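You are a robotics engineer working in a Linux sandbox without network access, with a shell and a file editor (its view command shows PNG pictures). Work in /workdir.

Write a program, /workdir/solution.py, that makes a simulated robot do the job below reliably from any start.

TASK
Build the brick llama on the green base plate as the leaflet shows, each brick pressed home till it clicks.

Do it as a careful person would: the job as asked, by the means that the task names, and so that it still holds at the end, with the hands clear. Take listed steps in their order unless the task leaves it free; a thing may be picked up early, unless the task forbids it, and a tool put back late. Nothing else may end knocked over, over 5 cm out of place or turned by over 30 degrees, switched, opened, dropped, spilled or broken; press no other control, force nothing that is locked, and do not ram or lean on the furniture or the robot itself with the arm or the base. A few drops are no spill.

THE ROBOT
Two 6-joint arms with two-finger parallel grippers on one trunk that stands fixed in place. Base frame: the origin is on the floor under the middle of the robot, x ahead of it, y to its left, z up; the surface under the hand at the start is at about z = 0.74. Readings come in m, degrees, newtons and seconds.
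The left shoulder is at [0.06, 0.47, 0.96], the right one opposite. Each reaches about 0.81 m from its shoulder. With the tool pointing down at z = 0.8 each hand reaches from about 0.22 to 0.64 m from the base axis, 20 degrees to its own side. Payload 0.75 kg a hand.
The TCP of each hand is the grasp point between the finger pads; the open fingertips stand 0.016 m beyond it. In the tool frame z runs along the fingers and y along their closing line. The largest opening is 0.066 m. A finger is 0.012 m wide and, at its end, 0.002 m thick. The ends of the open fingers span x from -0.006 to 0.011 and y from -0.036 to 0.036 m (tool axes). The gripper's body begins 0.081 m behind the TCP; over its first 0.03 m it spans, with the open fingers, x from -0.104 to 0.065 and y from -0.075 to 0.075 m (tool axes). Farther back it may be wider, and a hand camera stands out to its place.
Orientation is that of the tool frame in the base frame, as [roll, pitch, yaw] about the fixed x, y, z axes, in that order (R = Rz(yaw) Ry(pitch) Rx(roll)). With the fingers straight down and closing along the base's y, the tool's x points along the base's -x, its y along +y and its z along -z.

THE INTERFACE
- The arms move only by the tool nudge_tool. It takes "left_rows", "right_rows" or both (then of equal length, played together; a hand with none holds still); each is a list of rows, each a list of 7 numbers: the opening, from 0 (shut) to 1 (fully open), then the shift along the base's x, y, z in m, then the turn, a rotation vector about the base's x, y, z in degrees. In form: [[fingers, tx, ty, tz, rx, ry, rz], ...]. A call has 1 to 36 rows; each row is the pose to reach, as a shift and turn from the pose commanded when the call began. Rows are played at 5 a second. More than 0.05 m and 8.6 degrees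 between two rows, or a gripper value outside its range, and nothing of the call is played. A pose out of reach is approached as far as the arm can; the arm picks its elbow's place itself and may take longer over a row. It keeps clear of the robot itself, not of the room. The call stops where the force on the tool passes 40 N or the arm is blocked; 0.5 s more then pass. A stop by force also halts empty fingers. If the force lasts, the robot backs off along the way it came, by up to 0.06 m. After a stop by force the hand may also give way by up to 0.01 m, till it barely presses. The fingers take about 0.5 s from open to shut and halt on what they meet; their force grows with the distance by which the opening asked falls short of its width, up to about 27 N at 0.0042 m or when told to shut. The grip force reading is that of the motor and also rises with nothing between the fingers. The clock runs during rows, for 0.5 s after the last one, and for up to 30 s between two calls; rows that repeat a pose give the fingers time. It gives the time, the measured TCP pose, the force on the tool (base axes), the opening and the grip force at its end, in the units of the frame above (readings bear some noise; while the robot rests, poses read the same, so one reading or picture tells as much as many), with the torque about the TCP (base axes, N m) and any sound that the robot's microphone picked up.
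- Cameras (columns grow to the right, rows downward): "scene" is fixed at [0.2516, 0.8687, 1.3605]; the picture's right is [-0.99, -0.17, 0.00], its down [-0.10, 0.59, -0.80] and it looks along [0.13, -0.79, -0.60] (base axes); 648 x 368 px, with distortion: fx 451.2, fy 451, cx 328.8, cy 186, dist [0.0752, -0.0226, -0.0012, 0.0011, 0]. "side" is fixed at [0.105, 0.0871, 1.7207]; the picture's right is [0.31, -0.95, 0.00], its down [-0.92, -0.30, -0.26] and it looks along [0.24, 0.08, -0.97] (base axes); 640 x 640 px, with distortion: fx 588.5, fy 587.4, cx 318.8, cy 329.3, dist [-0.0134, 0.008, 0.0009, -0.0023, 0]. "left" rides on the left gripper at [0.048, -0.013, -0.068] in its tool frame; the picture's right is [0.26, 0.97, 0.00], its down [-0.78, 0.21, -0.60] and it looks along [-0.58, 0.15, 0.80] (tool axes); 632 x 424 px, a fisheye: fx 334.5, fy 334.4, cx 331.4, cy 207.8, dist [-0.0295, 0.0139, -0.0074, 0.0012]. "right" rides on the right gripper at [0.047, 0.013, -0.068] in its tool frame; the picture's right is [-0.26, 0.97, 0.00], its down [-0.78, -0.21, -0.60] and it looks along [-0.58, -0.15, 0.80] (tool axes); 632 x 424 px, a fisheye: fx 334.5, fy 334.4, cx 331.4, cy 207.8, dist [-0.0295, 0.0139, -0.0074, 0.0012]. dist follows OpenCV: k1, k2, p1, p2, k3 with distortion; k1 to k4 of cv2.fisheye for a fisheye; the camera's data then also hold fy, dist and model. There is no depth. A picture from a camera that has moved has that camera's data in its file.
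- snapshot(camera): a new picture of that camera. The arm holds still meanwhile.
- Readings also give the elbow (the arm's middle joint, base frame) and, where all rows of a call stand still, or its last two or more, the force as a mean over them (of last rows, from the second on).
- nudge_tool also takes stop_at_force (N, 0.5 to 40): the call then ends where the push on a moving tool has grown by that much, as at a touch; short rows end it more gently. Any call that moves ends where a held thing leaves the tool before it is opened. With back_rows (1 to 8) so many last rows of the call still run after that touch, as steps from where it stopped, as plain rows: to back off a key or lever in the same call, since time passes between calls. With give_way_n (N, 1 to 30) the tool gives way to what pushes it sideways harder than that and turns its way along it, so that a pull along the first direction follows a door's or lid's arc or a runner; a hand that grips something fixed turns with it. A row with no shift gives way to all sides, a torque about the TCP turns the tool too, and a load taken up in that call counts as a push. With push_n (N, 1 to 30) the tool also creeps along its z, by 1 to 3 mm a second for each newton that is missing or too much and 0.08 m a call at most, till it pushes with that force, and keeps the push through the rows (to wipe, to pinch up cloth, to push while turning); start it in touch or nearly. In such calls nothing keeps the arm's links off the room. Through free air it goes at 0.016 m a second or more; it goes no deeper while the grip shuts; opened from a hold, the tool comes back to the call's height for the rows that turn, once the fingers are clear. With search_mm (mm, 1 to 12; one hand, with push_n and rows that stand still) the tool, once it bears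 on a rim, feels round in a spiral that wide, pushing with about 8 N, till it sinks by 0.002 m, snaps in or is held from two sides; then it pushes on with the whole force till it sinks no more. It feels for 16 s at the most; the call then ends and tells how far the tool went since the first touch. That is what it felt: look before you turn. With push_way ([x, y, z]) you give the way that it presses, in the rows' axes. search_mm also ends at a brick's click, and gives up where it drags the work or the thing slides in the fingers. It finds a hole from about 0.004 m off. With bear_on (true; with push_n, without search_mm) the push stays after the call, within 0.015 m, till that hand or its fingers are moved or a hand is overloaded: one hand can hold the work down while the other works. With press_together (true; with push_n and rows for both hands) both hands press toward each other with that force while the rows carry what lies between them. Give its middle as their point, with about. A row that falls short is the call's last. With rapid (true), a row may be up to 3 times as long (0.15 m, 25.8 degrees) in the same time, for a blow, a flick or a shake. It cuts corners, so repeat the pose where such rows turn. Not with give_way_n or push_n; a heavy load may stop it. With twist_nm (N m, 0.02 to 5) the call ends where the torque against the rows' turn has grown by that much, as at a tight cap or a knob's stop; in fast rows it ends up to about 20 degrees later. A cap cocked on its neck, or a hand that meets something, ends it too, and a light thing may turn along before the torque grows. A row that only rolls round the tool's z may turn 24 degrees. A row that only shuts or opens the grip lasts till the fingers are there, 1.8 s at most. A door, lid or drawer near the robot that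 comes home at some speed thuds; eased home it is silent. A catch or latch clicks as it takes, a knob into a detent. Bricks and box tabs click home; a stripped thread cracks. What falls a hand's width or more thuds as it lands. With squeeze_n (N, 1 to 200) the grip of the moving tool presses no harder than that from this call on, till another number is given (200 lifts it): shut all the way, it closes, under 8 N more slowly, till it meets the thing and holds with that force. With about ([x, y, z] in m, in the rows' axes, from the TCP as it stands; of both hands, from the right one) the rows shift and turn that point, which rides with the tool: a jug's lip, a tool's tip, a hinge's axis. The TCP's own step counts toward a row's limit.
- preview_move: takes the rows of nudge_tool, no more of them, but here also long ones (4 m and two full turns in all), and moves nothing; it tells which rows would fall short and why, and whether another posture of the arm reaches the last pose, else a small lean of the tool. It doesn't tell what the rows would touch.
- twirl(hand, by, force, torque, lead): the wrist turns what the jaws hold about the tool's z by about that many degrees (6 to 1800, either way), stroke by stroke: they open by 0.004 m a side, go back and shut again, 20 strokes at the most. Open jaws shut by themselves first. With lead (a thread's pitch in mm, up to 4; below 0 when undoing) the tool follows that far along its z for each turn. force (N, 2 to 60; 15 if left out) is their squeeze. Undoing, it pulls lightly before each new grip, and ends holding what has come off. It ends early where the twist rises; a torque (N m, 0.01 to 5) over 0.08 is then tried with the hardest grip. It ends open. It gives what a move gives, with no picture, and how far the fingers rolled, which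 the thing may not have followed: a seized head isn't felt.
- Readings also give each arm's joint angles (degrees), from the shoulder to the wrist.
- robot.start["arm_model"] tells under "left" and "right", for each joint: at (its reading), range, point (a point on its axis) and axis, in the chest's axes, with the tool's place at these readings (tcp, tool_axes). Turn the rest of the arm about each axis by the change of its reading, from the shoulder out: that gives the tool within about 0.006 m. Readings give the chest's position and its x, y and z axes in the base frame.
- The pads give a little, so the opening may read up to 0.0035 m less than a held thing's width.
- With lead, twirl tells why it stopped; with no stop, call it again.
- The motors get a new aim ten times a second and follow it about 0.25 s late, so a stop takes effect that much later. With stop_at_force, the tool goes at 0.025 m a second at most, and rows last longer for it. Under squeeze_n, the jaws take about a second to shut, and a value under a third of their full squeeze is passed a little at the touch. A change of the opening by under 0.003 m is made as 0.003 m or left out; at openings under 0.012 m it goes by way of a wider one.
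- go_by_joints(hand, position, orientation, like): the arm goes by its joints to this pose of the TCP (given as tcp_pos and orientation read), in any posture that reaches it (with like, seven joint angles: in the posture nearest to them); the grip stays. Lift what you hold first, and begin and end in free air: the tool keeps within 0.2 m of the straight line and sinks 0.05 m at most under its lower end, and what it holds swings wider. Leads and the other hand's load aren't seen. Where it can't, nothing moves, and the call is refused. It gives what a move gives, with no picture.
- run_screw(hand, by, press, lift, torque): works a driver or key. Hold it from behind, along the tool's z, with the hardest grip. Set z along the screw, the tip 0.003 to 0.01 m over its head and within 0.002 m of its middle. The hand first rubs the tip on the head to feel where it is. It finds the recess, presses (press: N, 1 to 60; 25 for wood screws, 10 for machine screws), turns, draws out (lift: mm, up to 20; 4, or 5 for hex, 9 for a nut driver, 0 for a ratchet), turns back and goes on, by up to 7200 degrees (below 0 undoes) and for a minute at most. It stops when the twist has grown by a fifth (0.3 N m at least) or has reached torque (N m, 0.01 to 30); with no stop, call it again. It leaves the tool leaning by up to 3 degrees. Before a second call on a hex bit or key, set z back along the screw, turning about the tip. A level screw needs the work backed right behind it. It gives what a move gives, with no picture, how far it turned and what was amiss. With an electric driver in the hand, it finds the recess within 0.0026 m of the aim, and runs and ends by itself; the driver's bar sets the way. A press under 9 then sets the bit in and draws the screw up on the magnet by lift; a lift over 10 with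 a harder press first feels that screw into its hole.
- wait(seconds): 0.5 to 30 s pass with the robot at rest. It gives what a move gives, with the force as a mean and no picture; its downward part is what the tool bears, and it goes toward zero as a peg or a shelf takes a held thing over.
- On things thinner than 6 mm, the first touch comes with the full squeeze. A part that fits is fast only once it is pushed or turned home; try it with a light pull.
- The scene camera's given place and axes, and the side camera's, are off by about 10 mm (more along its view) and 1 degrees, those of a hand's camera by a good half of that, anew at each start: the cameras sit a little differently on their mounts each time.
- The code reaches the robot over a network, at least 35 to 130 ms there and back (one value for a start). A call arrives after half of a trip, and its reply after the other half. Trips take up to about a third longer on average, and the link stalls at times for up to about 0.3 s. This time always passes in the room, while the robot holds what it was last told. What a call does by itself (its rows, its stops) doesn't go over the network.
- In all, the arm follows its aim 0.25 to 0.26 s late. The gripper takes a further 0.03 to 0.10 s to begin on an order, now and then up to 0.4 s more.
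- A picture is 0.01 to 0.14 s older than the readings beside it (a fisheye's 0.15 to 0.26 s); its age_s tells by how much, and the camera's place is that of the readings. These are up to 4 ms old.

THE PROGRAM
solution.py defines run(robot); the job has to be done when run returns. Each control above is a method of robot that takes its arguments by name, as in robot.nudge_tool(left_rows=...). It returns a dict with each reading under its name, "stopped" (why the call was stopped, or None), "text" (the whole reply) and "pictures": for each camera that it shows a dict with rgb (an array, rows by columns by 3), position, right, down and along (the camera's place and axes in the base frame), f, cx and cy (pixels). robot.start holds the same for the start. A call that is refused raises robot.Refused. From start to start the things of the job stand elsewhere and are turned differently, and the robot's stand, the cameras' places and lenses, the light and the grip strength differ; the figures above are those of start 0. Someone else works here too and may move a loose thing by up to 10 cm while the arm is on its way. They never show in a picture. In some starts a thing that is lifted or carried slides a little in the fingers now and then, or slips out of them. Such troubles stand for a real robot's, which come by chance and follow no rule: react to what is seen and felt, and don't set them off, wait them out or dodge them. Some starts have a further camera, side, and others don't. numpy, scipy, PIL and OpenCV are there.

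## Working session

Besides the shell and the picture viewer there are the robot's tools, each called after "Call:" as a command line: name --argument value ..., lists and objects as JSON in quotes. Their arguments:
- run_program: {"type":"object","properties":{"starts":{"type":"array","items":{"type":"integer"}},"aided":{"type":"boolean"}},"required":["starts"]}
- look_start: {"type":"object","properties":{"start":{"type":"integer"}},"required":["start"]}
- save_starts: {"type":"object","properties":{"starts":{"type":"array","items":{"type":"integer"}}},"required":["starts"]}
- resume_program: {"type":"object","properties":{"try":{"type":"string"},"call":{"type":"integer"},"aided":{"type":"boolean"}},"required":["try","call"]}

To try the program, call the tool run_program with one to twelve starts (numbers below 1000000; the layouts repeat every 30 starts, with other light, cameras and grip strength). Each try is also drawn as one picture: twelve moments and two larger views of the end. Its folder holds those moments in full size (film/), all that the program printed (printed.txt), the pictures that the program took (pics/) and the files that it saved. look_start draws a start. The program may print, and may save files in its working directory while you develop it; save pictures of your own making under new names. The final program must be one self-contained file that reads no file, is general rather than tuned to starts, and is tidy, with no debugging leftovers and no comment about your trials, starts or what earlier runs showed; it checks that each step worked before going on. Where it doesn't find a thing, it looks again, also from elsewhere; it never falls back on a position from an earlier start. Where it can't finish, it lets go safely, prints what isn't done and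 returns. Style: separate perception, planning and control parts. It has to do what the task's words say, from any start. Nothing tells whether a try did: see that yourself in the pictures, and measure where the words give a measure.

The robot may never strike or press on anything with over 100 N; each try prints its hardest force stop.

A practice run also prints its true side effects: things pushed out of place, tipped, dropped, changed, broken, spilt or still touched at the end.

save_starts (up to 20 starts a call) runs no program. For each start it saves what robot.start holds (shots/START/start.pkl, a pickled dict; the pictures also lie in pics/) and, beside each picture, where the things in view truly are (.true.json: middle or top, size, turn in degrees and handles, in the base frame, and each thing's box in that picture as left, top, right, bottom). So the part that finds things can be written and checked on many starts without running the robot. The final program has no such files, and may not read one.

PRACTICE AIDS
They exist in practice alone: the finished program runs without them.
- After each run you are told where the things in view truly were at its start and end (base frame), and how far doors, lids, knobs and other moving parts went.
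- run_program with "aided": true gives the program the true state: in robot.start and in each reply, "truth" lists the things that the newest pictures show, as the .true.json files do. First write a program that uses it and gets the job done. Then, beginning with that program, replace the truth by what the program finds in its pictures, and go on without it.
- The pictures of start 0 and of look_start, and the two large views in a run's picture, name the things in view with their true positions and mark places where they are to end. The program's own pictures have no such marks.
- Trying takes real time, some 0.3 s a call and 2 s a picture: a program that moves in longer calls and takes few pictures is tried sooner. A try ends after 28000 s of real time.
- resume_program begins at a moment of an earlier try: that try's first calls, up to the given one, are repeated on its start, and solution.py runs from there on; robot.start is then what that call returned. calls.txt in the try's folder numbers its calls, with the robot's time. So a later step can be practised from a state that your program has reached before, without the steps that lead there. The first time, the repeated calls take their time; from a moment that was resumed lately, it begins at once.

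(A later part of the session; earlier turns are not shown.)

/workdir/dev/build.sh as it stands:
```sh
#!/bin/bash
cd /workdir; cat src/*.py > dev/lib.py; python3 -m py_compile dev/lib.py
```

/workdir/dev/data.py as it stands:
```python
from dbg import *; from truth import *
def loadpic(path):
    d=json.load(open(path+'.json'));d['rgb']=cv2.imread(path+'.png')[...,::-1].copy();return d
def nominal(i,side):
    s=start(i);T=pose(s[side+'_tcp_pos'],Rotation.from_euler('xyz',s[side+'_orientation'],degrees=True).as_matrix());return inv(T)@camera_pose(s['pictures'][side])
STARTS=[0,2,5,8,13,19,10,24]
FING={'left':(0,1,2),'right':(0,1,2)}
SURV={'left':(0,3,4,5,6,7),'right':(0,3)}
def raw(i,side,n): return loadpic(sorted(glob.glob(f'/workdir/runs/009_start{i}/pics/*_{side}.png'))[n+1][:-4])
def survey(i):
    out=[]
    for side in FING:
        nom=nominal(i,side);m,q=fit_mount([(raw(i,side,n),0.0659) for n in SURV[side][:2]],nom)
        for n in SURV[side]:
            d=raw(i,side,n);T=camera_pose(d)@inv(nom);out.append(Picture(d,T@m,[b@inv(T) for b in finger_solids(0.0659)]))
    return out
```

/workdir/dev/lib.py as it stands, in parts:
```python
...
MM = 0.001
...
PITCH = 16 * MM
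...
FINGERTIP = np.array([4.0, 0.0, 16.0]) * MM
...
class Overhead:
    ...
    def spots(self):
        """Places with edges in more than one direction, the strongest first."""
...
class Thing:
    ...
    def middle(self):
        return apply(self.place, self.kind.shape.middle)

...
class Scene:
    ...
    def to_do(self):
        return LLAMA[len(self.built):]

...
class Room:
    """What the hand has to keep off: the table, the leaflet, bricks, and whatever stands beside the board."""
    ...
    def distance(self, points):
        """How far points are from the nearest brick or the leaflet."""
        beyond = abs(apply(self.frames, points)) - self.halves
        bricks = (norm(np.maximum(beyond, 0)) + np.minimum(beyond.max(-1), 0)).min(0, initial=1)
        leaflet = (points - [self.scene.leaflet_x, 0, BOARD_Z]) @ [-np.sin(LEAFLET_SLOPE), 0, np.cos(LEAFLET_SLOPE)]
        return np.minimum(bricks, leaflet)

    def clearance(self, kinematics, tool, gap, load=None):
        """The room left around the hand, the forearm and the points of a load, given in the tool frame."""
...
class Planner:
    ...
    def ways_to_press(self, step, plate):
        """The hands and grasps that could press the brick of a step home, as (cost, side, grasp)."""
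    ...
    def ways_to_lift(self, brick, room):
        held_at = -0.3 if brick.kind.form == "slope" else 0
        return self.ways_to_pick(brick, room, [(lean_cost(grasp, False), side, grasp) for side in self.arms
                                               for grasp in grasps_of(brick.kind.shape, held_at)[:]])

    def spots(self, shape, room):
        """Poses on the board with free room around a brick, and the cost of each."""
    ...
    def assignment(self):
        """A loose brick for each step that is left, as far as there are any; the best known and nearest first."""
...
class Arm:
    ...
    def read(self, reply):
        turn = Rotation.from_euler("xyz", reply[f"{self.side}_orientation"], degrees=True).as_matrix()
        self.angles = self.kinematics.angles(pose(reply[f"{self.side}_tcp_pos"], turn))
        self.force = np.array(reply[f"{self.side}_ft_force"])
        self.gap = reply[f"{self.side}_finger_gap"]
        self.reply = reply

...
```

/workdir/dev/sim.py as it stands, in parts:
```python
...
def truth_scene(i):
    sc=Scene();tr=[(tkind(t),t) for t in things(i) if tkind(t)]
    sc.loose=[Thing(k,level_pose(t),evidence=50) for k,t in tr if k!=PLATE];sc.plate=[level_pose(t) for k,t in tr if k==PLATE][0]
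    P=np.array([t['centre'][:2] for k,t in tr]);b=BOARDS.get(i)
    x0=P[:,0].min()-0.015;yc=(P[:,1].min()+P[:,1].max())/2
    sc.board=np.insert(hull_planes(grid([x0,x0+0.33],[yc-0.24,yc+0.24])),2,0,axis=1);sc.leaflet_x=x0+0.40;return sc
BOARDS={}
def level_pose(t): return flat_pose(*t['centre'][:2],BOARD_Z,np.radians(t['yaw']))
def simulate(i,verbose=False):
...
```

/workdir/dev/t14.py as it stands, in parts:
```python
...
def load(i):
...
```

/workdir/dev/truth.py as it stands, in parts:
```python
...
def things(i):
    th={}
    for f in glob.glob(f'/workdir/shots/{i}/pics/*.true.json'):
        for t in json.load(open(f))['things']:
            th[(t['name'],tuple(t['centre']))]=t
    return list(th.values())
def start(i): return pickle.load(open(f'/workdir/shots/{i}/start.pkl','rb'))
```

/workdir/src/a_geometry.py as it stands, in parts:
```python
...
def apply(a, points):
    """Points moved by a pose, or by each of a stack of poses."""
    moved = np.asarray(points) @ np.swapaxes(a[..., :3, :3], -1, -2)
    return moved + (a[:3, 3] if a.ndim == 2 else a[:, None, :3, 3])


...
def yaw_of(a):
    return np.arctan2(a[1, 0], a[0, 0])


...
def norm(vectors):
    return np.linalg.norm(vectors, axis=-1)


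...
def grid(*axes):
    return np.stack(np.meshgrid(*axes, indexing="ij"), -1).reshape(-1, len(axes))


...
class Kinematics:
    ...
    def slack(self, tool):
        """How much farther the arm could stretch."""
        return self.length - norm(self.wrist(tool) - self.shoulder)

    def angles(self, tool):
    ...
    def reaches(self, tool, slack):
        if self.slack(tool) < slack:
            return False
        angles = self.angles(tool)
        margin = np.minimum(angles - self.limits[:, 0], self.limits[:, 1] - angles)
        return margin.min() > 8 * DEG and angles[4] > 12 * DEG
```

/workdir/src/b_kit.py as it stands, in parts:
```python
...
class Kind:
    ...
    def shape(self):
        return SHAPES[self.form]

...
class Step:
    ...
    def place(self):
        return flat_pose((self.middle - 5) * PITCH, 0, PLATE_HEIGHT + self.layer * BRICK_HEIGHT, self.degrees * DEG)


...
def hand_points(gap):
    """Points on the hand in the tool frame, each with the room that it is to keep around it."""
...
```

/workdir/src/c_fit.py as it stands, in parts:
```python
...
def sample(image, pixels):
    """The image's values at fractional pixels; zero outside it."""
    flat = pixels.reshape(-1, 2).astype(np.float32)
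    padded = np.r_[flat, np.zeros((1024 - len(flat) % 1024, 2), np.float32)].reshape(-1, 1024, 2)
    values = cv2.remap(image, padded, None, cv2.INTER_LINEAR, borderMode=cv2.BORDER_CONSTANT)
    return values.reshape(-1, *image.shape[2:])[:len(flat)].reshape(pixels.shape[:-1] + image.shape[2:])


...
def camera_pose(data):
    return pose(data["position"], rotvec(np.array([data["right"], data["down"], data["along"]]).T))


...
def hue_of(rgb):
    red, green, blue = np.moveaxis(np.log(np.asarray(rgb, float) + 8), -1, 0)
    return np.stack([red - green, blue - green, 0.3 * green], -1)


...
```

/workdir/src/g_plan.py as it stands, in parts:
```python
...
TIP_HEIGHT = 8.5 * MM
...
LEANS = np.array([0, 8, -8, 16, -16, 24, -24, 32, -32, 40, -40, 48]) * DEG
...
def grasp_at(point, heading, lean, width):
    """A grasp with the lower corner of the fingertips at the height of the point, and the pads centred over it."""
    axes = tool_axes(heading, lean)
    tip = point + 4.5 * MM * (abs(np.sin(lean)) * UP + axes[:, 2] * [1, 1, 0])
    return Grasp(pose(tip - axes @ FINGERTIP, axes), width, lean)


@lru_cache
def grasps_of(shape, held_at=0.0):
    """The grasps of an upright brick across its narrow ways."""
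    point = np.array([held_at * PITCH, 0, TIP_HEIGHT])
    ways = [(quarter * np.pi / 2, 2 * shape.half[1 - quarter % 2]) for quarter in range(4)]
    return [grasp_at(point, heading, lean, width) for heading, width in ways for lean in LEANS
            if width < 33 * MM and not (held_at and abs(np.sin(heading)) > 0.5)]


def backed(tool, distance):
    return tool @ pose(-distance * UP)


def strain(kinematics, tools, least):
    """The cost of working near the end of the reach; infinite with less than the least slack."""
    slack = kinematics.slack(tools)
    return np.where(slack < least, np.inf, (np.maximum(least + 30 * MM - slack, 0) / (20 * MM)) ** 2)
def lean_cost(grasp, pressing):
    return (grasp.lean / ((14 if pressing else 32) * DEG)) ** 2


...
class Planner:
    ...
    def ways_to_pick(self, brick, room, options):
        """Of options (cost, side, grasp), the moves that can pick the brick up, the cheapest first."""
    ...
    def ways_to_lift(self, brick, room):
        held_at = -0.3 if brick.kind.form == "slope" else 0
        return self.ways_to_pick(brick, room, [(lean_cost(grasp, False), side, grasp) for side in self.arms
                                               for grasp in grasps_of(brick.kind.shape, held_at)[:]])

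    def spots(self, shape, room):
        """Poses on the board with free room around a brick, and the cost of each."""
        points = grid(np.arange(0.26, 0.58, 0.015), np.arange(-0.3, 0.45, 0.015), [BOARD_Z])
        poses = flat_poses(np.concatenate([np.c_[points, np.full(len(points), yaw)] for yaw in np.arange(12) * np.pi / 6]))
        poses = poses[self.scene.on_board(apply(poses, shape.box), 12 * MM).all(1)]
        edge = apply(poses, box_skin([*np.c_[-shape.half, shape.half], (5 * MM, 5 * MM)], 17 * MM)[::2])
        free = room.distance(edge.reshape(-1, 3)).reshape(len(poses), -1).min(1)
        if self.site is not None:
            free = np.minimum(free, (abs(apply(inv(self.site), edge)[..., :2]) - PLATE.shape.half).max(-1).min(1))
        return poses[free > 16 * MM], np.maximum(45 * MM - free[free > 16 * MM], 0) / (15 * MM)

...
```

```bash
cd /workdir/dev; cat > t16.py <<'E'
from t6 import *
B={};ims=[]
for i in range(30):
    st=start(i);xs,ys=np.arange(0.2,0.9,0.003),np.arange(-0.45,0.6,0.003);P=grid(xs,ys,[BOARD_Z]);blue=np.zeros(len(P),bool)
    for cam in('side','scene'):
        if cam not in st['pictures']: continue
        d=st['pictures'][cam];T=inv(camera_pose(d));uv=cv2.projectPoints(apply(T,P),np.zeros(3),np.zeros(3),np.array([[d['f'],0,d['cx']],[0,d['fy'],d['cy']],[0,0,1.]]),np.array(d['dist']))[0][:,0]
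        c=sample(cv2.GaussianBlur(np.float32(d['rgb']),(0,0),1),uv);h=hue_of(c);mid=(abs(P[:,0]-0.47)<0.12)&(abs(P[:,1]-0.08)<0.12)&(h[:,1]>0.1);blue|=norm((h-np.median(h[mid],0))*[1,1,.5])<0.09
        if cam=='side':break
    m=cv2.morphologyEx(blue.reshape(len(xs),-1).astype(np.uint8),cv2.MORPH_OPEN,np.ones((3,3)));front=m[(xs<0.56)];cols=front.sum(0)>12;rows=m.sum(1)>25
    y0,y1=ys[cols][[0,-1]];x0=xs[rows][0];B[i]=(x0,(y0+y1)/2);print(i,np.round([x0,y0,y1,y1-y0],3),[t['centre'] for t in things(i) if 'board' in t['name']])
pickle.dump(B,open('boards.pkl','wb'))
E
python t16.py
```

```text
0 [ 0.25 -0.08  0.41  0.49] []
1 [ 0.3  -0.15  0.34  0.49] []
2 [ 0.28 -0.24  0.26  0.5 ] []
3 [ 0.24 -0.19  0.3   0.49] []
4 [ 0.29 -0.23  0.26  0.49] [[0.568, 0.018, 0.743]]
5 [ 0.31 -0.11  0.39  0.5 ] []
6 [ 0.26 -0.26  0.23  0.49] []
7 [ 0.28 -0.15  0.35  0.5 ] []
8 [ 0.26 -0.1   0.4   0.49] [[0.565, 0.15, 0.743]]
9 [ 0.32 -0.13  0.35  0.49] []
10 [ 0.31 -0.16  0.32  0.47] [[0.615, 0.1, 0.743]]
11 [ 0.28 -0.13  0.37  0.5 ] []
12 [ 0.26 -0.14  0.35  0.49] []
13 [ 0.27 -0.2   0.28  0.49] []
14 [ 0.27 -0.23  0.26  0.49] [[0.561, 0.012, 0.743]]
15 [ 0.3  -0.11  0.39  0.5 ] []
16 [ 0.27 -0.24  0.25  0.49] []
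17 [ 0.31 -0.17  0.33  0.5 ] []
18 [ 0.27 -0.24  0.26  0.5 ] [[0.569, 0.001, 0.743]]
19 [ 0.27 -0.06  0.43  0.49] []
20 [ 0.32 -0.18  0.31  0.49] []
21 [ 0.27 -0.24  0.26  0.5 ] []
22 [ 0.27 -0.2   0.29  0.49] []
23 [ 0.28 -0.26  0.24  0.5 ] []
24 [ 0.34 -0.07  0.4   0.47] []
25 [ 0.27 -0.2   0.29  0.49] []
26 [ 0.25 -0.18  0.31  0.49] []
27 [ 0.3  -0.18  0.29  0.48] []
28 [ 0.25 -0.07  0.41  0.48] []
29 [ 0.27 -0.14  0.36  0.49] []
```

```bash
cd /workdir && python - <<'E'
p='/workdir/src/g_plan.py';s=open(p).read()
a=s.index('@lru_cache\ndef grasps_of');b=s.index('def backed')
s=s[:a]+'''@lru_cache
def grasps_of(shape, held_at=0.0, widest=33 * MM):
    """The grasps of an upright brick, that many studs along its length from its middle."""
    point = np.array([held_at * PITCH, 0, TIP_HEIGHT])
    quarters = (0, 2) if held_at else range(4)
    ways = [(quarter * np.pi / 2, 2 * shape.half[1 - quarter % 2]) for quarter in quarters]
    return [grasp_at(point, heading, lean, width) for heading, width in ways for lean in LEANS if width < widest]


def lifting_grasps(shape):
    """All grasps that are good enough to carry an upright brick."""
    places = [-0.3] if shape.form == "slope" else [0, -1.5, 1.5] if shape.half[0] > 2 * PITCH else [0]
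    return [grasp for held_at in places for grasp in grasps_of(shape, held_at, 50 * MM)]


'''+s[b:]
a=s.index('        held_at = -0.3 if');b=s.index('    def spots')
s=s[:a]+'''        options = [(lean_cost(grasp, False) + grasp.width / 0.05 + norm(apply(grasp.tool, FINGERTIP)[:2]) / 0.02, side, grasp)
                   for side in self.arms for grasp in lifting_grasps(brick.kind.shape)]
        return self.ways_to_pick(brick, room, options)

'''+s[b:]
open(p,'w').write(s)
p='/workdir/dev/sim.py';s=open(p).read()
s=s.replace("x0=P[:,0].min()-0.015;yc=(P[:,1].min()+P[:,1].max())/2","x0,yc=b").replace("BOARDS={}","BOARDS=pickle.load(open('/workdir/dev/boards.pkl','rb'))").replace("yc-0.24,yc+0.24","yc-0.25,yc+0.25")
open(p,'w').write(s)
E
dev/build.sh; cd dev; export OMP_NUM_THREADS=1 OPENBLAS_NUM_THREADS=1; python sim.py $(seq 0 14) > /tmp/o1 2>&1 &  python sim.py $(seq 15 29) > /tmp/o2 2>&1; wait; cat /tmp/o1 /tmp/o2
```

```text
0 9 5s  L L8 (r8) L16 L L8 L8 L8 STUCK white 2x3
1 19 5s  (l32) L8 (l-8) [PLATE l8 [0.45 0.15] 89] L L8 L8 L L L (r8) L8 (r16) L8 L8 L-8 L L L
2 18 15s  R16 (l-8) [PLATE r32 [0.37 0.15] -135] (l) L L L-16 L L8 L (r) L L-16 L16 (r) L L16 STUCK brown 1x2
3 4 1s  (r24) L L8 STUCK white 2x2
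4 23 10s  (r-8) L8 [PLATE l8 [0.43 0.09] 59] R16 L (r32) L16 L L L (r8) L (r-8) L (r-8) L8 (r-8) L8 (r-8) L8 L-8 (r) L
5 16 8s  L L8 L L-16 L (l-24) L L L16 L8 L-8 L (r-8) L L STUCK white slope
6 20 7s  (r24) L16 [PLATE l16 [0.43 0.13] 135] (l-8) (r) L8 L L-16 L8 L-8 L (r) L8 L-16 L (r) L8 L8 L L
7 4 2s  (r32) L (l40) STUCK brown 2x2
8 7 3s  (l24) L (l16) (r8) L8 L8 STUCK white 2x2
9 1 0s  STUCK brown 2x2
10 16 6s  L16 (l24) (r) L16 L (r24) L16 L-8 L16 L8 (r) L16 (r8) L16 L STUCK white 2x2
11 12 6s  L8 [PLATE l8 [0.46 0.15] 45] (l16) L8 L L L L L (r-8) L STUCK yellow round
12 17 5s  L16 (l24) L8 L8 L L L8 L8 (r8) L (r-8) L8 L8 L8 L-16 L8 L-8
13 16 11s  L16 L8 (r24) L R16 L8 L L (r) L8 R16 L R16 (l24) L STUCK brown 1x2
14 17 4s  L8 R8 R16 (l32) R-16 L-16 L-16 (l) R8 R24 L24 L8 L8 L16 L16 (r32) L8
15 7 5s  L L24 L-16 L L L8 STUCK white slope
16 20 6s  L-24 (l) [PLATE l32 [0.42 0.1 ] 29] (l8) L-8 L8 L L8 L-8 L (r) L8 L L (r8) L (r16) L L-8 L
17 11 4s  (r) L-24 [PLATE l32 [0.45 0.25] -150] L L L (l-24) L L-8 L8 STUCK white 2x3
18 6 4s  L-16 [PLATE l16 [0.45 0.09] 59] R16 L L8 STUCK white 2x6
19 16 6s  L (r8) L L L L L-8 L (l48) L L8 L-8 L L L-8 L
20 18 13s  R-16 (l8) R24 R24 [PLATE l48 [0.45 0.18] -59] L L L-8 L (l32) L (r) L16 L8 L L L-8 L8
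21 15 11s  L L8 R-16 L16 L L8 (r32) L-8 (r8) L8 (r16) L (l-40) L STUCK white 2x2
22 8 4s  L L16 L16 L L8 L8 L-8 STUCK white 2x3
23 7 9s  R32 [PLATE r32 [ 0.42 -0.14] 165] (r-8) R R R STUCK white 2x6
24 12 7s  L8 (l32) (l32) (r16) L L (l24) L L8 L L STUCK white 2x3
25 19 5s  (r32) R16 [PLATE l8 [0.39 0.07] 119] R16 L8 L-8 L L16 (l8) L (r16) L L L8 L-8 (r) L8 L L-8
26 19 4s  L R8 L8 (r16) L L L-8 L (l16) L L (r32) L8 (r) L (r) L L L-8
27 3 1s  (l32) L STUCK brown 2x2
28 10 3s  L L16 L16 L L8 L8 L16 (r24) L STUCK yellow round
29 3 1s  L-8 (l-8) STUCK brown 2x2
```

```bash
cd /workdir/dev; cat > t17.py <<'E'
from sim import *
for i in map(int,sys.argv[1:]):
    sc,pl=simulate(i)
    if not sc.to_do: continue
    st=sc.to_do[0];b=pl.assignment()[st];pr=pl.ways_to_press(st,sc.plate);room=Room(sc,[b]);L=list(pl.ways_to_lift(b,room))
    print('  brick',b.middle,yaw_of(b.place)/DEG,'plate',sc.plate[:2,3],yaw_of(sc.plate)/DEG,'presses',[(s[0],round(g.lean/DEG)) for c,s,g in pr],'lifts',[(m.side[0],round(m.grasp.lean/DEG)) for m in L],'spots',len(pl.spots(b.kind.shape,room)[0]),'leaflet',sc.leaflet_x)
E
python t17.py 0 3 7 8 9 11 15 27 29 18
```

```text
0 9 5s  L L8 (r8) L16 L L8 L8 L8 STUCK white 2x3
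  brick [ 0.57 -0.08  0.76] 69.0 plate [0.51 0.14] 171.0 presses [('l', 0), ('l', 8), ('l', -8), ('l', -16), ('l', 0), ('l', 8), ('l', -8), ('l', 16)] lifts [] spots 3160 leaflet 0.651
3 4 1s  (r24) L L8 STUCK white 2x2
  brick [0.56 0.02 0.76] -79.0 plate [0.43 0.07] 90.0 presses [('l', 0), ('l', -8), ('l', -16), ('l', -8), ('l', -16), ('l', 8), ('l', 16), ('l', 24), ('l', 8), ('l', 16), ('l', 24), ('r', 16), ('r', 24), ('r', -16), ('r', -16), ('r', 16)] lifts [] spots 1896 leaflet 0.6420000000000001
7 4 2s  (r32) L (l40) STUCK brown 2x2
  brick [ 0.57 -0.14  0.76] -87.0 plate [0.44 0.1 ] 90.0 presses [('l', 0), ('l', -8), ('l', -16), ('l', 0), ('l', -8), ('l', -16), ('l', 0), ('l', 8), ('l', 16), ('l', 0), ('l', 8), ('l', 16)] lifts [] spots 1528 leaflet 0.6780000000000002
8 7 3s  (l24) L (l16) (r8) L8 L8 STUCK white 2x2
  brick [0.58 0.03 0.76] 1.0 plate [0.52 0.19] 102.0 presses [('l', 0), ('l', 8), ('l', -8), ('l', 16), ('l', -16), ('l', 0), ('l', 8), ('l', -8), ('l', 16), ('l', -16), ('l', 0), ('l', 8), ('l', -8), ('l', 16), ('l', -16), ('l', 0), ('l', 8), ('l', -8), ('l', 16), ('l', -16)] lifts [] spots 2024 leaflet 0.657
9 1 0s  STUCK brown 2x2
  brick [0.62 0.04 0.76] -107.0 plate [0.59 0.12] -175.0 presses [('l', -16), ('l', -24), ('l', 24), ('l', 16), ('l', 24), ('l', -24)] lifts [] spots 1576 leaflet 0.7170000000000001
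11 12 6s  L8 [PLATE l8 [0.46 0.15] 45] (l16) L8 L L L L L (r-8) L STUCK yellow round
  brick [ 0.61 -0.05  0.76] -112.0 plate [0.46 0.15] 45.00000000000001 presses [('l', 0), ('l', 8), ('l', -8), ('l', 16), ('l', -16), ('l', 0), ('l', 8), ('l', -8), ('l', 16), ('l', -16), ('l', 0), ('l', 8), ('l', -8), ('l', 16)] lifts [] spots 3388 leaflet 0.681
15 7 5s  L L24 L-16 L L L8 STUCK white slope
  brick [0.57 0.04 0.76] 40.0 plate [0.51 0.16] 161.0 presses [('l', 8), ('l', 16), ('l', 24), ('l', -8), ('l', -16)] lifts [] spots 3144 leaflet 0.6960000000000002
27 3 1s  (l32) L STUCK brown 2x2
  brick [ 0.63 -0.04  0.76] -121.0 plate [0.47 0.1 ] -164.00000000000003 presses [('l', 0), ('l', -8), ('l', -16), ('l', 0), ('l', 8), ('l', 16), ('l', 0), ('l', 8), ('l', 16), ('l', 0), ('l', -8), ('l', -16)] lifts [] spots 2324 leaflet 0.7020000000000002
29 3 1s  L-8 (l-8) STUCK brown 2x2
  brick [ 0.56 -0.13  0.76] -87.0 plate [0.47 0.13] 71.0 presses [('l', 0), ('l', 8), ('l', -8), ('l', -16), ('l', 0), ('l', 8), ('l', -8), ('l', -16), ('l', 0), ('l', 8), ('l', -8), ('l', 16), ('l', 0), ('l', 8), ('l', 16)] lifts [] spots 1808 leaflet 0.669
18 6 3s  L-16 [PLATE l16 [0.45 0.09] 59] R16 L L8 STUCK white 2x6
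  brick [0.58 0.02 0.76] -6.0 plate [0.45 0.09] 59.99999999999999 presses [('l', 0), ('l', 8), ('l', -8), ('l', 16), ('l', -16), ('l', 0), ('l', 8), ('l', -8), ('l', 16), ('l', -16)] lifts [] spots 1130 leaflet 0.6660000000000001
```

```bash
cd /workdir/dev; cat > t18.py <<'E'
from sim import *
for i in map(int,sys.argv[1:]):
    sc,pl=simulate(i)
    if not sc.to_do: continue
    st=sc.to_do[0];b=pl.assignment()[st];room=Room(sc,[b]);seen=set()
    for side,K in pl.arms.items():
        for g in lifting_grasps(b.kind.shape):
            T=b.place@g.tool
            if K.slack(T)>0.003:
                pts,m=hand_points(round(g.width+0.007,3));P=apply(T,pts);d=room.distance(P)-m;f=P[:,2]-BOARD_Z-m
                print('  ',side[0],round(g.lean/DEG),'slack %.0f'%(K.slack(T)*1e3),K.reaches(T,0),(K.angles(T)/DEG).round(),'clear %.0f'%(room.clearance(K,T,g.width+0.007)*1e3),'obj %.0f'%(d.min()*1e3),(pts[d.argmin()]*1e3).round(),'floor %.0f'%(f.min()*1e3),(pts[f.argmin()]*1e3).round())
E
python t18.py 0 3 8 9 11 27 29 18
```

```text
0 9 5s  L L8 (r8) L16 L L8 L8 L8 STUCK white 2x3
   r 16 slack 13 False [ 35. -12.  24.  10.  65. -37.] clear -19 obj 49 [-9. 21. -6.] floor 8 [ 10. -20.  16.]
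   r 24 slack 36 True [ 33. -19.  40.  18.  51. -45.] clear -30 obj 50 [-0. 22. 16.] floor 8 [ 10. -20.  16.]
   r 32 slack 57 True [ 32. -23.  50.  30.  40. -57.] clear -42 obj 50 [-0. 22. 16.] floor 8 [ 10. -20.  16.]
   r 40 slack 75 True [ 30. -25.  58.  47.  33. -74.] clear -54 obj 50 [-0. 22. 16.] floor 8 [ 10. -20.  16.]
   r 48 slack 90 True [ 29. -25.  63.  70.  31. -96.] clear -67 obj 50 [-0. 22. 16.] floor 7 [ 66. -28. -58.]
   r -24 slack 9 False [  45.   -9.   20.  -23.   70. -108.] clear 6 obj 13 [-11. -42. -12.] floor 9 [ -0. -28.  16.]
   r -32 slack 19 False [  47.  -12.   29.  -33.   64. -100.] clear 4 obj 12 [-11. -42. -12.] floor 8 [ -0. -28.  16.]
   r -40 slack 26 False [ 49. -13.  34. -44.  61. -91.] clear 2 obj 12 [-11. -42. -12.] floor 7 [-104.  -32.  -81.]
   r -16 slack 20 False [ 34. -15.  29.  10.  63. 142.] clear -11 obj 49 [ 10. -22.  16.] floor 8 [ -0. -20.  16.]
   r -24 slack 42 True [ 33. -20.  43.  18.  49. 134.] clear -28 obj 49 [ 10. -22.  16.] floor 9 [ -0. -20.  16.]
   r -32 slack 62 True [ 31. -24.  52.  31.  39. 122.] clear -47 obj 49 [ 10. -22.  16.] floor 8 [ -0. -20.  16.]
   r -40 slack 80 True [ 30. -25.  59.  49.  33. 104.] clear -67 obj 49 [ 10. -22.  16.] floor 7 [-104.  -32.  -81.]
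   r 24 slack 6 False [ 44.  -8.  17. -23.  72.  71.] clear -3 obj 14 [ 15.  42. -12.] floor 8 [ 10. -28.  16.]
   r 32 slack 17 False [ 47. -12.  27. -33.  65.  79.] clear 5 obj 13 [ 17.  46. -20.] floor 8 [ 10. -28.  16.]
   r 40 slack 25 False [ 49. -13.  33. -43.  62.  88.] clear 1 obj 11 [ 17.  46. -20.] floor 8 [ 10. -28.  16.]
   r 48 slack 30 False [ 51. -13.  36. -54.  61.  97.] clear 7 obj 11 [ 17.  46. -20.] floor 7 [ 66. -28. -58.]
3 4 1s  (r24) L L8 STUCK white 2x2
   l 32 slack 20 False [-36. -13.  30. -27.  52.  56.] clear 8 obj 9 [ 66.  28. -58.] floor 8 [ 10. -20.  16.]
   l 40 slack 37 False [-34. -16.  40. -41.  44.  70.] clear -3 obj -3 [ 66.  28. -58.] floor 8 [ 10. -20.  16.]
   l 48 slack 50 True [-32. -18.  47. -58.  39.  87.] clear -6 obj -6 [ 66.  28. -58.] floor 7 [ 66. -28. -58.]
   l 40 slack 7 False [-52.  -5.  17.  40.  64. -77.] clear 7 obj 7 [ 66.  28. -58.] floor 8 [ 10. -20.  16.]
   l 48 slack 14 False [-54.  -7.  25.  51.  60. -88.] clear -8 obj -8 [ 66.  28. -81.] floor 7 [ 66. -28. -58.]
   l -24 slack 7 False [ -37.   -8.   17.  -18.   64. -132.] clear 9 obj 22 [-104.   11.  -81.] floor 9 [ -0. -20.  16.]
   l -32 slack 25 False [ -35.  -14.   33.  -28.   50. -122.] clear 4 obj 4 [-104.   11.  -81.] floor 8 [ -0. -20.  16.]
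   l -40 slack 41 True [ -34.  -17.   42.  -43.   43. -108.] clear -3 obj -3 [-83.  11. -81.] floor 7 [-104.  -32.  -81.]
   l -40 slack 9 False [-53.  -6.  20.  40.  63. 101.] clear -10 obj -10 [-104.  -11.  -81.] floor 7 [-104.  -32.  -81.]
   r 40 slack 12 False [ 52.  -8.  23. -34.  48.  58.] clear 7 obj 7 [ 66.  28. -58.] floor 8 [ 10. -20.  16.]
   r 48 slack 27 False [ 53. -11.  34. -51.  40.  75.] clear -8 obj -8 [ 66.  28. -81.] floor 7 [ 66. -28. -58.]
   r -40 slack 16 False [  52.   -9.   27.  -36.   46. -120.] clear -10 obj -10 [-104.  -11.  -81.] floor 7 [-104.  -32.  -81.]
8 7 3s  (l24) L (l16) (r8) L8 L8 STUCK white 2x2
   l 40 slack 12 False [-49.  -8.  23.  38.  53. -67.] clear 8 obj 25 [ 40.  76. -76.] floor 8 [ 10. -20.  16.]
   l 48 slack 24 False [-50. -11.  32.  52.  47. -81.] clear 7 obj 21 [  65.   32. -101.] floor 7 [ 66. -28. -58.]
   l -40 slack 15 False [-49.  -9.  26.  39.  52. 111.] clear -1 obj -1 [-104.  -32. -101.] floor 7 [-104.  -32.  -81.]
   l 48 slack 8 False [-29.  -4.  18. -49.  58.  81.] clear -7 obj -7 [ 65. -32. -81.] floor 7 [ 66. -28. -58.]
9 1 0s  STUCK brown 2x2
   l 40 slack 16 False [-42. -10.  27.  26.  39. -40.] clear 8 obj 9 [ 66.  28. -58.] floor 8 [ 10. -20.  16.]
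   l 48 slack 34 False [-43. -14.  39.  45.  27. -60.] clear -4 obj -4 [ 66.  28. -58.] floor 7 [ 66. -28. -58.]
   l -40 slack 22 False [-42. -11.  31.  27.  37. 137.] clear 1 obj 1 [-104.  -32. -101.] floor 7 [-104.  -32.  -81.]
11 12 6s  L8 [PLATE l8 [0.46 0.15] 45] (l16) L8 L L L L L (r-8) L STUCK yellow round
   r -32 slack 5 False [ 31.  -5.  15.  22.  56. 135.] clear -47 obj 13 [-19. -21. -32.] floor 8 [ -0. -20.  16.]
   r -40 slack 23 False [ 30. -12.  32.  36.  42. 121.] clear -67 obj 7 [-19. -21. -32.] floor 7 [-104.  -32.  -81.]
   r 40 slack 19 False [ 30. -11.  29.  34.  44. -57.] clear -6 obj -4 [ 66.  28. -58.] floor 8 [ 10. -20.  16.]
   r 48 slack 34 False [ 29. -14.  39.  52.  36. -74.] clear -38 obj -17 [ 66.  28. -58.] floor 7 [ 66. -28. -58.]
27 3 1s  (l32) L STUCK brown 2x2
   r -40 slack 18 False [ 32. -10.  28.  28.  38. 137.] clear 3 obj 3 [-83.  32. -81.] floor 7 [-104.  -32.  -81.]
   r 40 slack 13 False [ 33.  -8.  24.  26.  41. -41.] clear -4 obj -4 [ 66. -28. -58.] floor 8 [ 10. -20.  16.]
   r 48 slack 31 False [ 32. -13.  37.  45.  29. -60.] clear -17 obj -17 [ 66. -28. -58.] floor 7 [ 66. -28. -58.]
29 3 1s  L-8 (l-8) STUCK brown 2x2
   r -8 slack 17 False [ 31. -14.  28.   7.  73. 116.] clear 7 obj 7 [ 13. -29.   0.] floor 8 [ -0. -20.  16.]
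   r -16 slack 31 True [ 29. -18.  37.  16.  65. 110.] clear -11 obj 8 [ 13. -29.   0.] floor 8 [ -0. -20.  16.]
   r -24 slack 42 True [ 26. -20.  43.  26.  60. 102.] clear -28 obj 9 [ 12. -27.   4.] floor 9 [ -0. -20.  16.]
   r -32 slack 51 True [ 24. -21.  47.  36.  57.  92.] clear -47 obj 10 [ 12. -27.   4.] floor 8 [ -0. -20.  16.]
   r -40 slack 58 True [ 21. -21.  51.  47.  56.  83.] clear -67 obj 11 [ 12. -27.   4.] floor 7 [-104.  -32.  -81.]
   r 8 slack 23 False [ 35. -16.  31.  -5.  68.  34.] clear -4 obj 27 [ 15.  21. -12.] floor 8 [ 10. -20.  16.]
   r 16 slack 47 True [ 37. -23.  45. -11.  55.  39.] clear -9 obj 24 [ 15.  21. -12.] floor 8 [ 10. -20.  16.]
   r 24 slack 70 True [ 39. -27.  56. -20.  43.  48.] clear -15 obj 20 [ 66.   9. -58.] floor 8 [ 10. -20.  16.]
   r 32 slack 91 True [ 40. -29.  64. -35.  34.  62.] clear -23 obj 8 [ 66.   9. -58.] floor 8 [ 10. -20.  16.]
   r 40 slack 109 True [ 42. -30.  70. -56.  29.  84.] clear -31 obj -4 [ 66.   9. -58.] floor 8 [ 10. -20.  16.]
   r 48 slack 123 True [ 44. -30.  74. -80.  29. 108.] clear -40 obj -7 [ 66.   9. -58.] floor 7 [ 66. -28. -58.]
   r 8 slack 14 False [ 32. -13.  24.   7.  75. -63.] clear -9 obj 8 [-7. 29.  0.] floor 8 [ 10. -20.  16.]
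   r 16 slack 27 True [ 29. -18.  34.  16.  67. -69.] clear -19 obj 8 [-7. 29.  0.] floor 8 [ 10. -20.  16.]
   r 24 slack 39 True [ 27. -20.  41.  25.  61. -77.] clear -30 obj 9 [-5. 27.  4.] floor 8 [ 10. -20.  16.]
   r 32 slack 49 True [ 24. -21.  46.  36.  58. -86.] clear -42 obj 10 [-5. 27.  4.] floor 8 [ 10. -20.  16.]
   r 40 slack 57 True [ 22. -21.  50.  47.  56. -96.] clear -54 obj 11 [-5. 27.  4.] floor 8 [ 10. -20.  16.]
   r 48 slack 62 True [  20.  -20.   52.   58.   57. -106.] clear -67 obj 11 [-5. 27.  4.] floor 7 [ 66. -28. -58.]
   r 0 slack 4 False [  34.   -8.   14.    0.   84. -149.] clear -0 obj 27 [-11. -21. -12.] floor 8 [ -0. -20.  16.]
   r -8 slack 29 True [  36.  -19.   36.   -5.   66. -146.] clear -5 obj 24 [-11. -21. -12.] floor 8 [ -0. -20.  16.]
   r -16 slack 53 True [  37.  -24.   48.  -11.   53. -140.] clear -11 obj 21 [-11. -21. -12.] floor 8 [ -0. -20.  16.]
   r -24 slack 76 True [  39.  -28.   58.  -21.   42. -130.] clear -18 obj 17 [-14. -22. -20.] floor 9 [ -0. -20.  16.]
   r -32 slack 96 True [  41.  -30.   65.  -36.   34. -115.] clear -27 obj 13 [-19. -21. -32.] floor 8 [ -0. -20.  16.]
   r -40 slack 113 True [ 42. -31.  71. -58.  29. -94.] clear -36 obj 7 [-19. -21. -32.] floor 7 [-104.  -32.  -81.]
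18 6 3s  L-16 [PLATE l16 [0.45 0.09] 59] R16 L L8 STUCK white 2x6
   l 40 slack 19 False [-48. -11.  29.  37.  46. -62.] clear -4 obj -4 [ 66. -28. -58.] floor 8 [ 10. -20.  16.]
   l 48 slack 33 False [-50. -13.  38.  53.  40. -78.] clear -10 obj -10 [ 66. -28. -58.] floor 7 [ 66. -28. -58.]
   l -32 slack 7 False [-47.  -6.  17.  25.  57. 129.] clear -6 obj -6 [-104.  -11.  -81.] floor 8 [ -0. -20.  16.]
   l -40 slack 23 False [-49. -12.  32.  38.  45. 116.] clear -15 obj -15 [-104.  -11. -101.] floor 7 [-104.  -32.  -81.]
   l 32 slack 20 False [-48. -13.  29.  27.  52. -55.] clear 8 obj 9 [ 65.  32. -81.] floor 8 [ 10. -20.  16.]
   l 40 slack 37 False [-50. -16.  40.  41.  43. -69.] clear 3 obj 3 [ 66.   9. -81.] floor 8 [ 10. -20.  16.]
   l 48 slack 50 True [-51. -18.  47.  58.  38. -86.] clear -13 obj -13 [  65.   11. -101.] floor 7 [ 66. -28. -58.]
   l -24 slack 6 False [-47.  -7.  16.  17.  64. 134.] clear -3 obj -3 [-104.  -11.  -81.] floor 9 [ -0. -20.  16.]
   l -32 slack 25 False [-49. -14.  33.  28.  50. 123.] clear -19 obj -19 [-104.  -11.  -81.] floor 8 [ -0. -20.  16.]
   l -40 slack 41 True [-50. -17.  42.  42.  42. 109.] clear -19 obj -19 [-104.  -11.  -81.] floor 7 [-104.  -32.  -81.]
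   l 48 slack 16 False [-48.  -8.  26.  47.  43. -70.] clear -15 obj -15 [ 66. -28. -58.] floor 7 [ 66. -28. -58.]
   l -40 slack 5 False [-47.  -4.  15.  33.  51. 124.] clear -9 obj -9 [-104.  -11. -120.] floor 7 [-104.  -32.  -81.]
```

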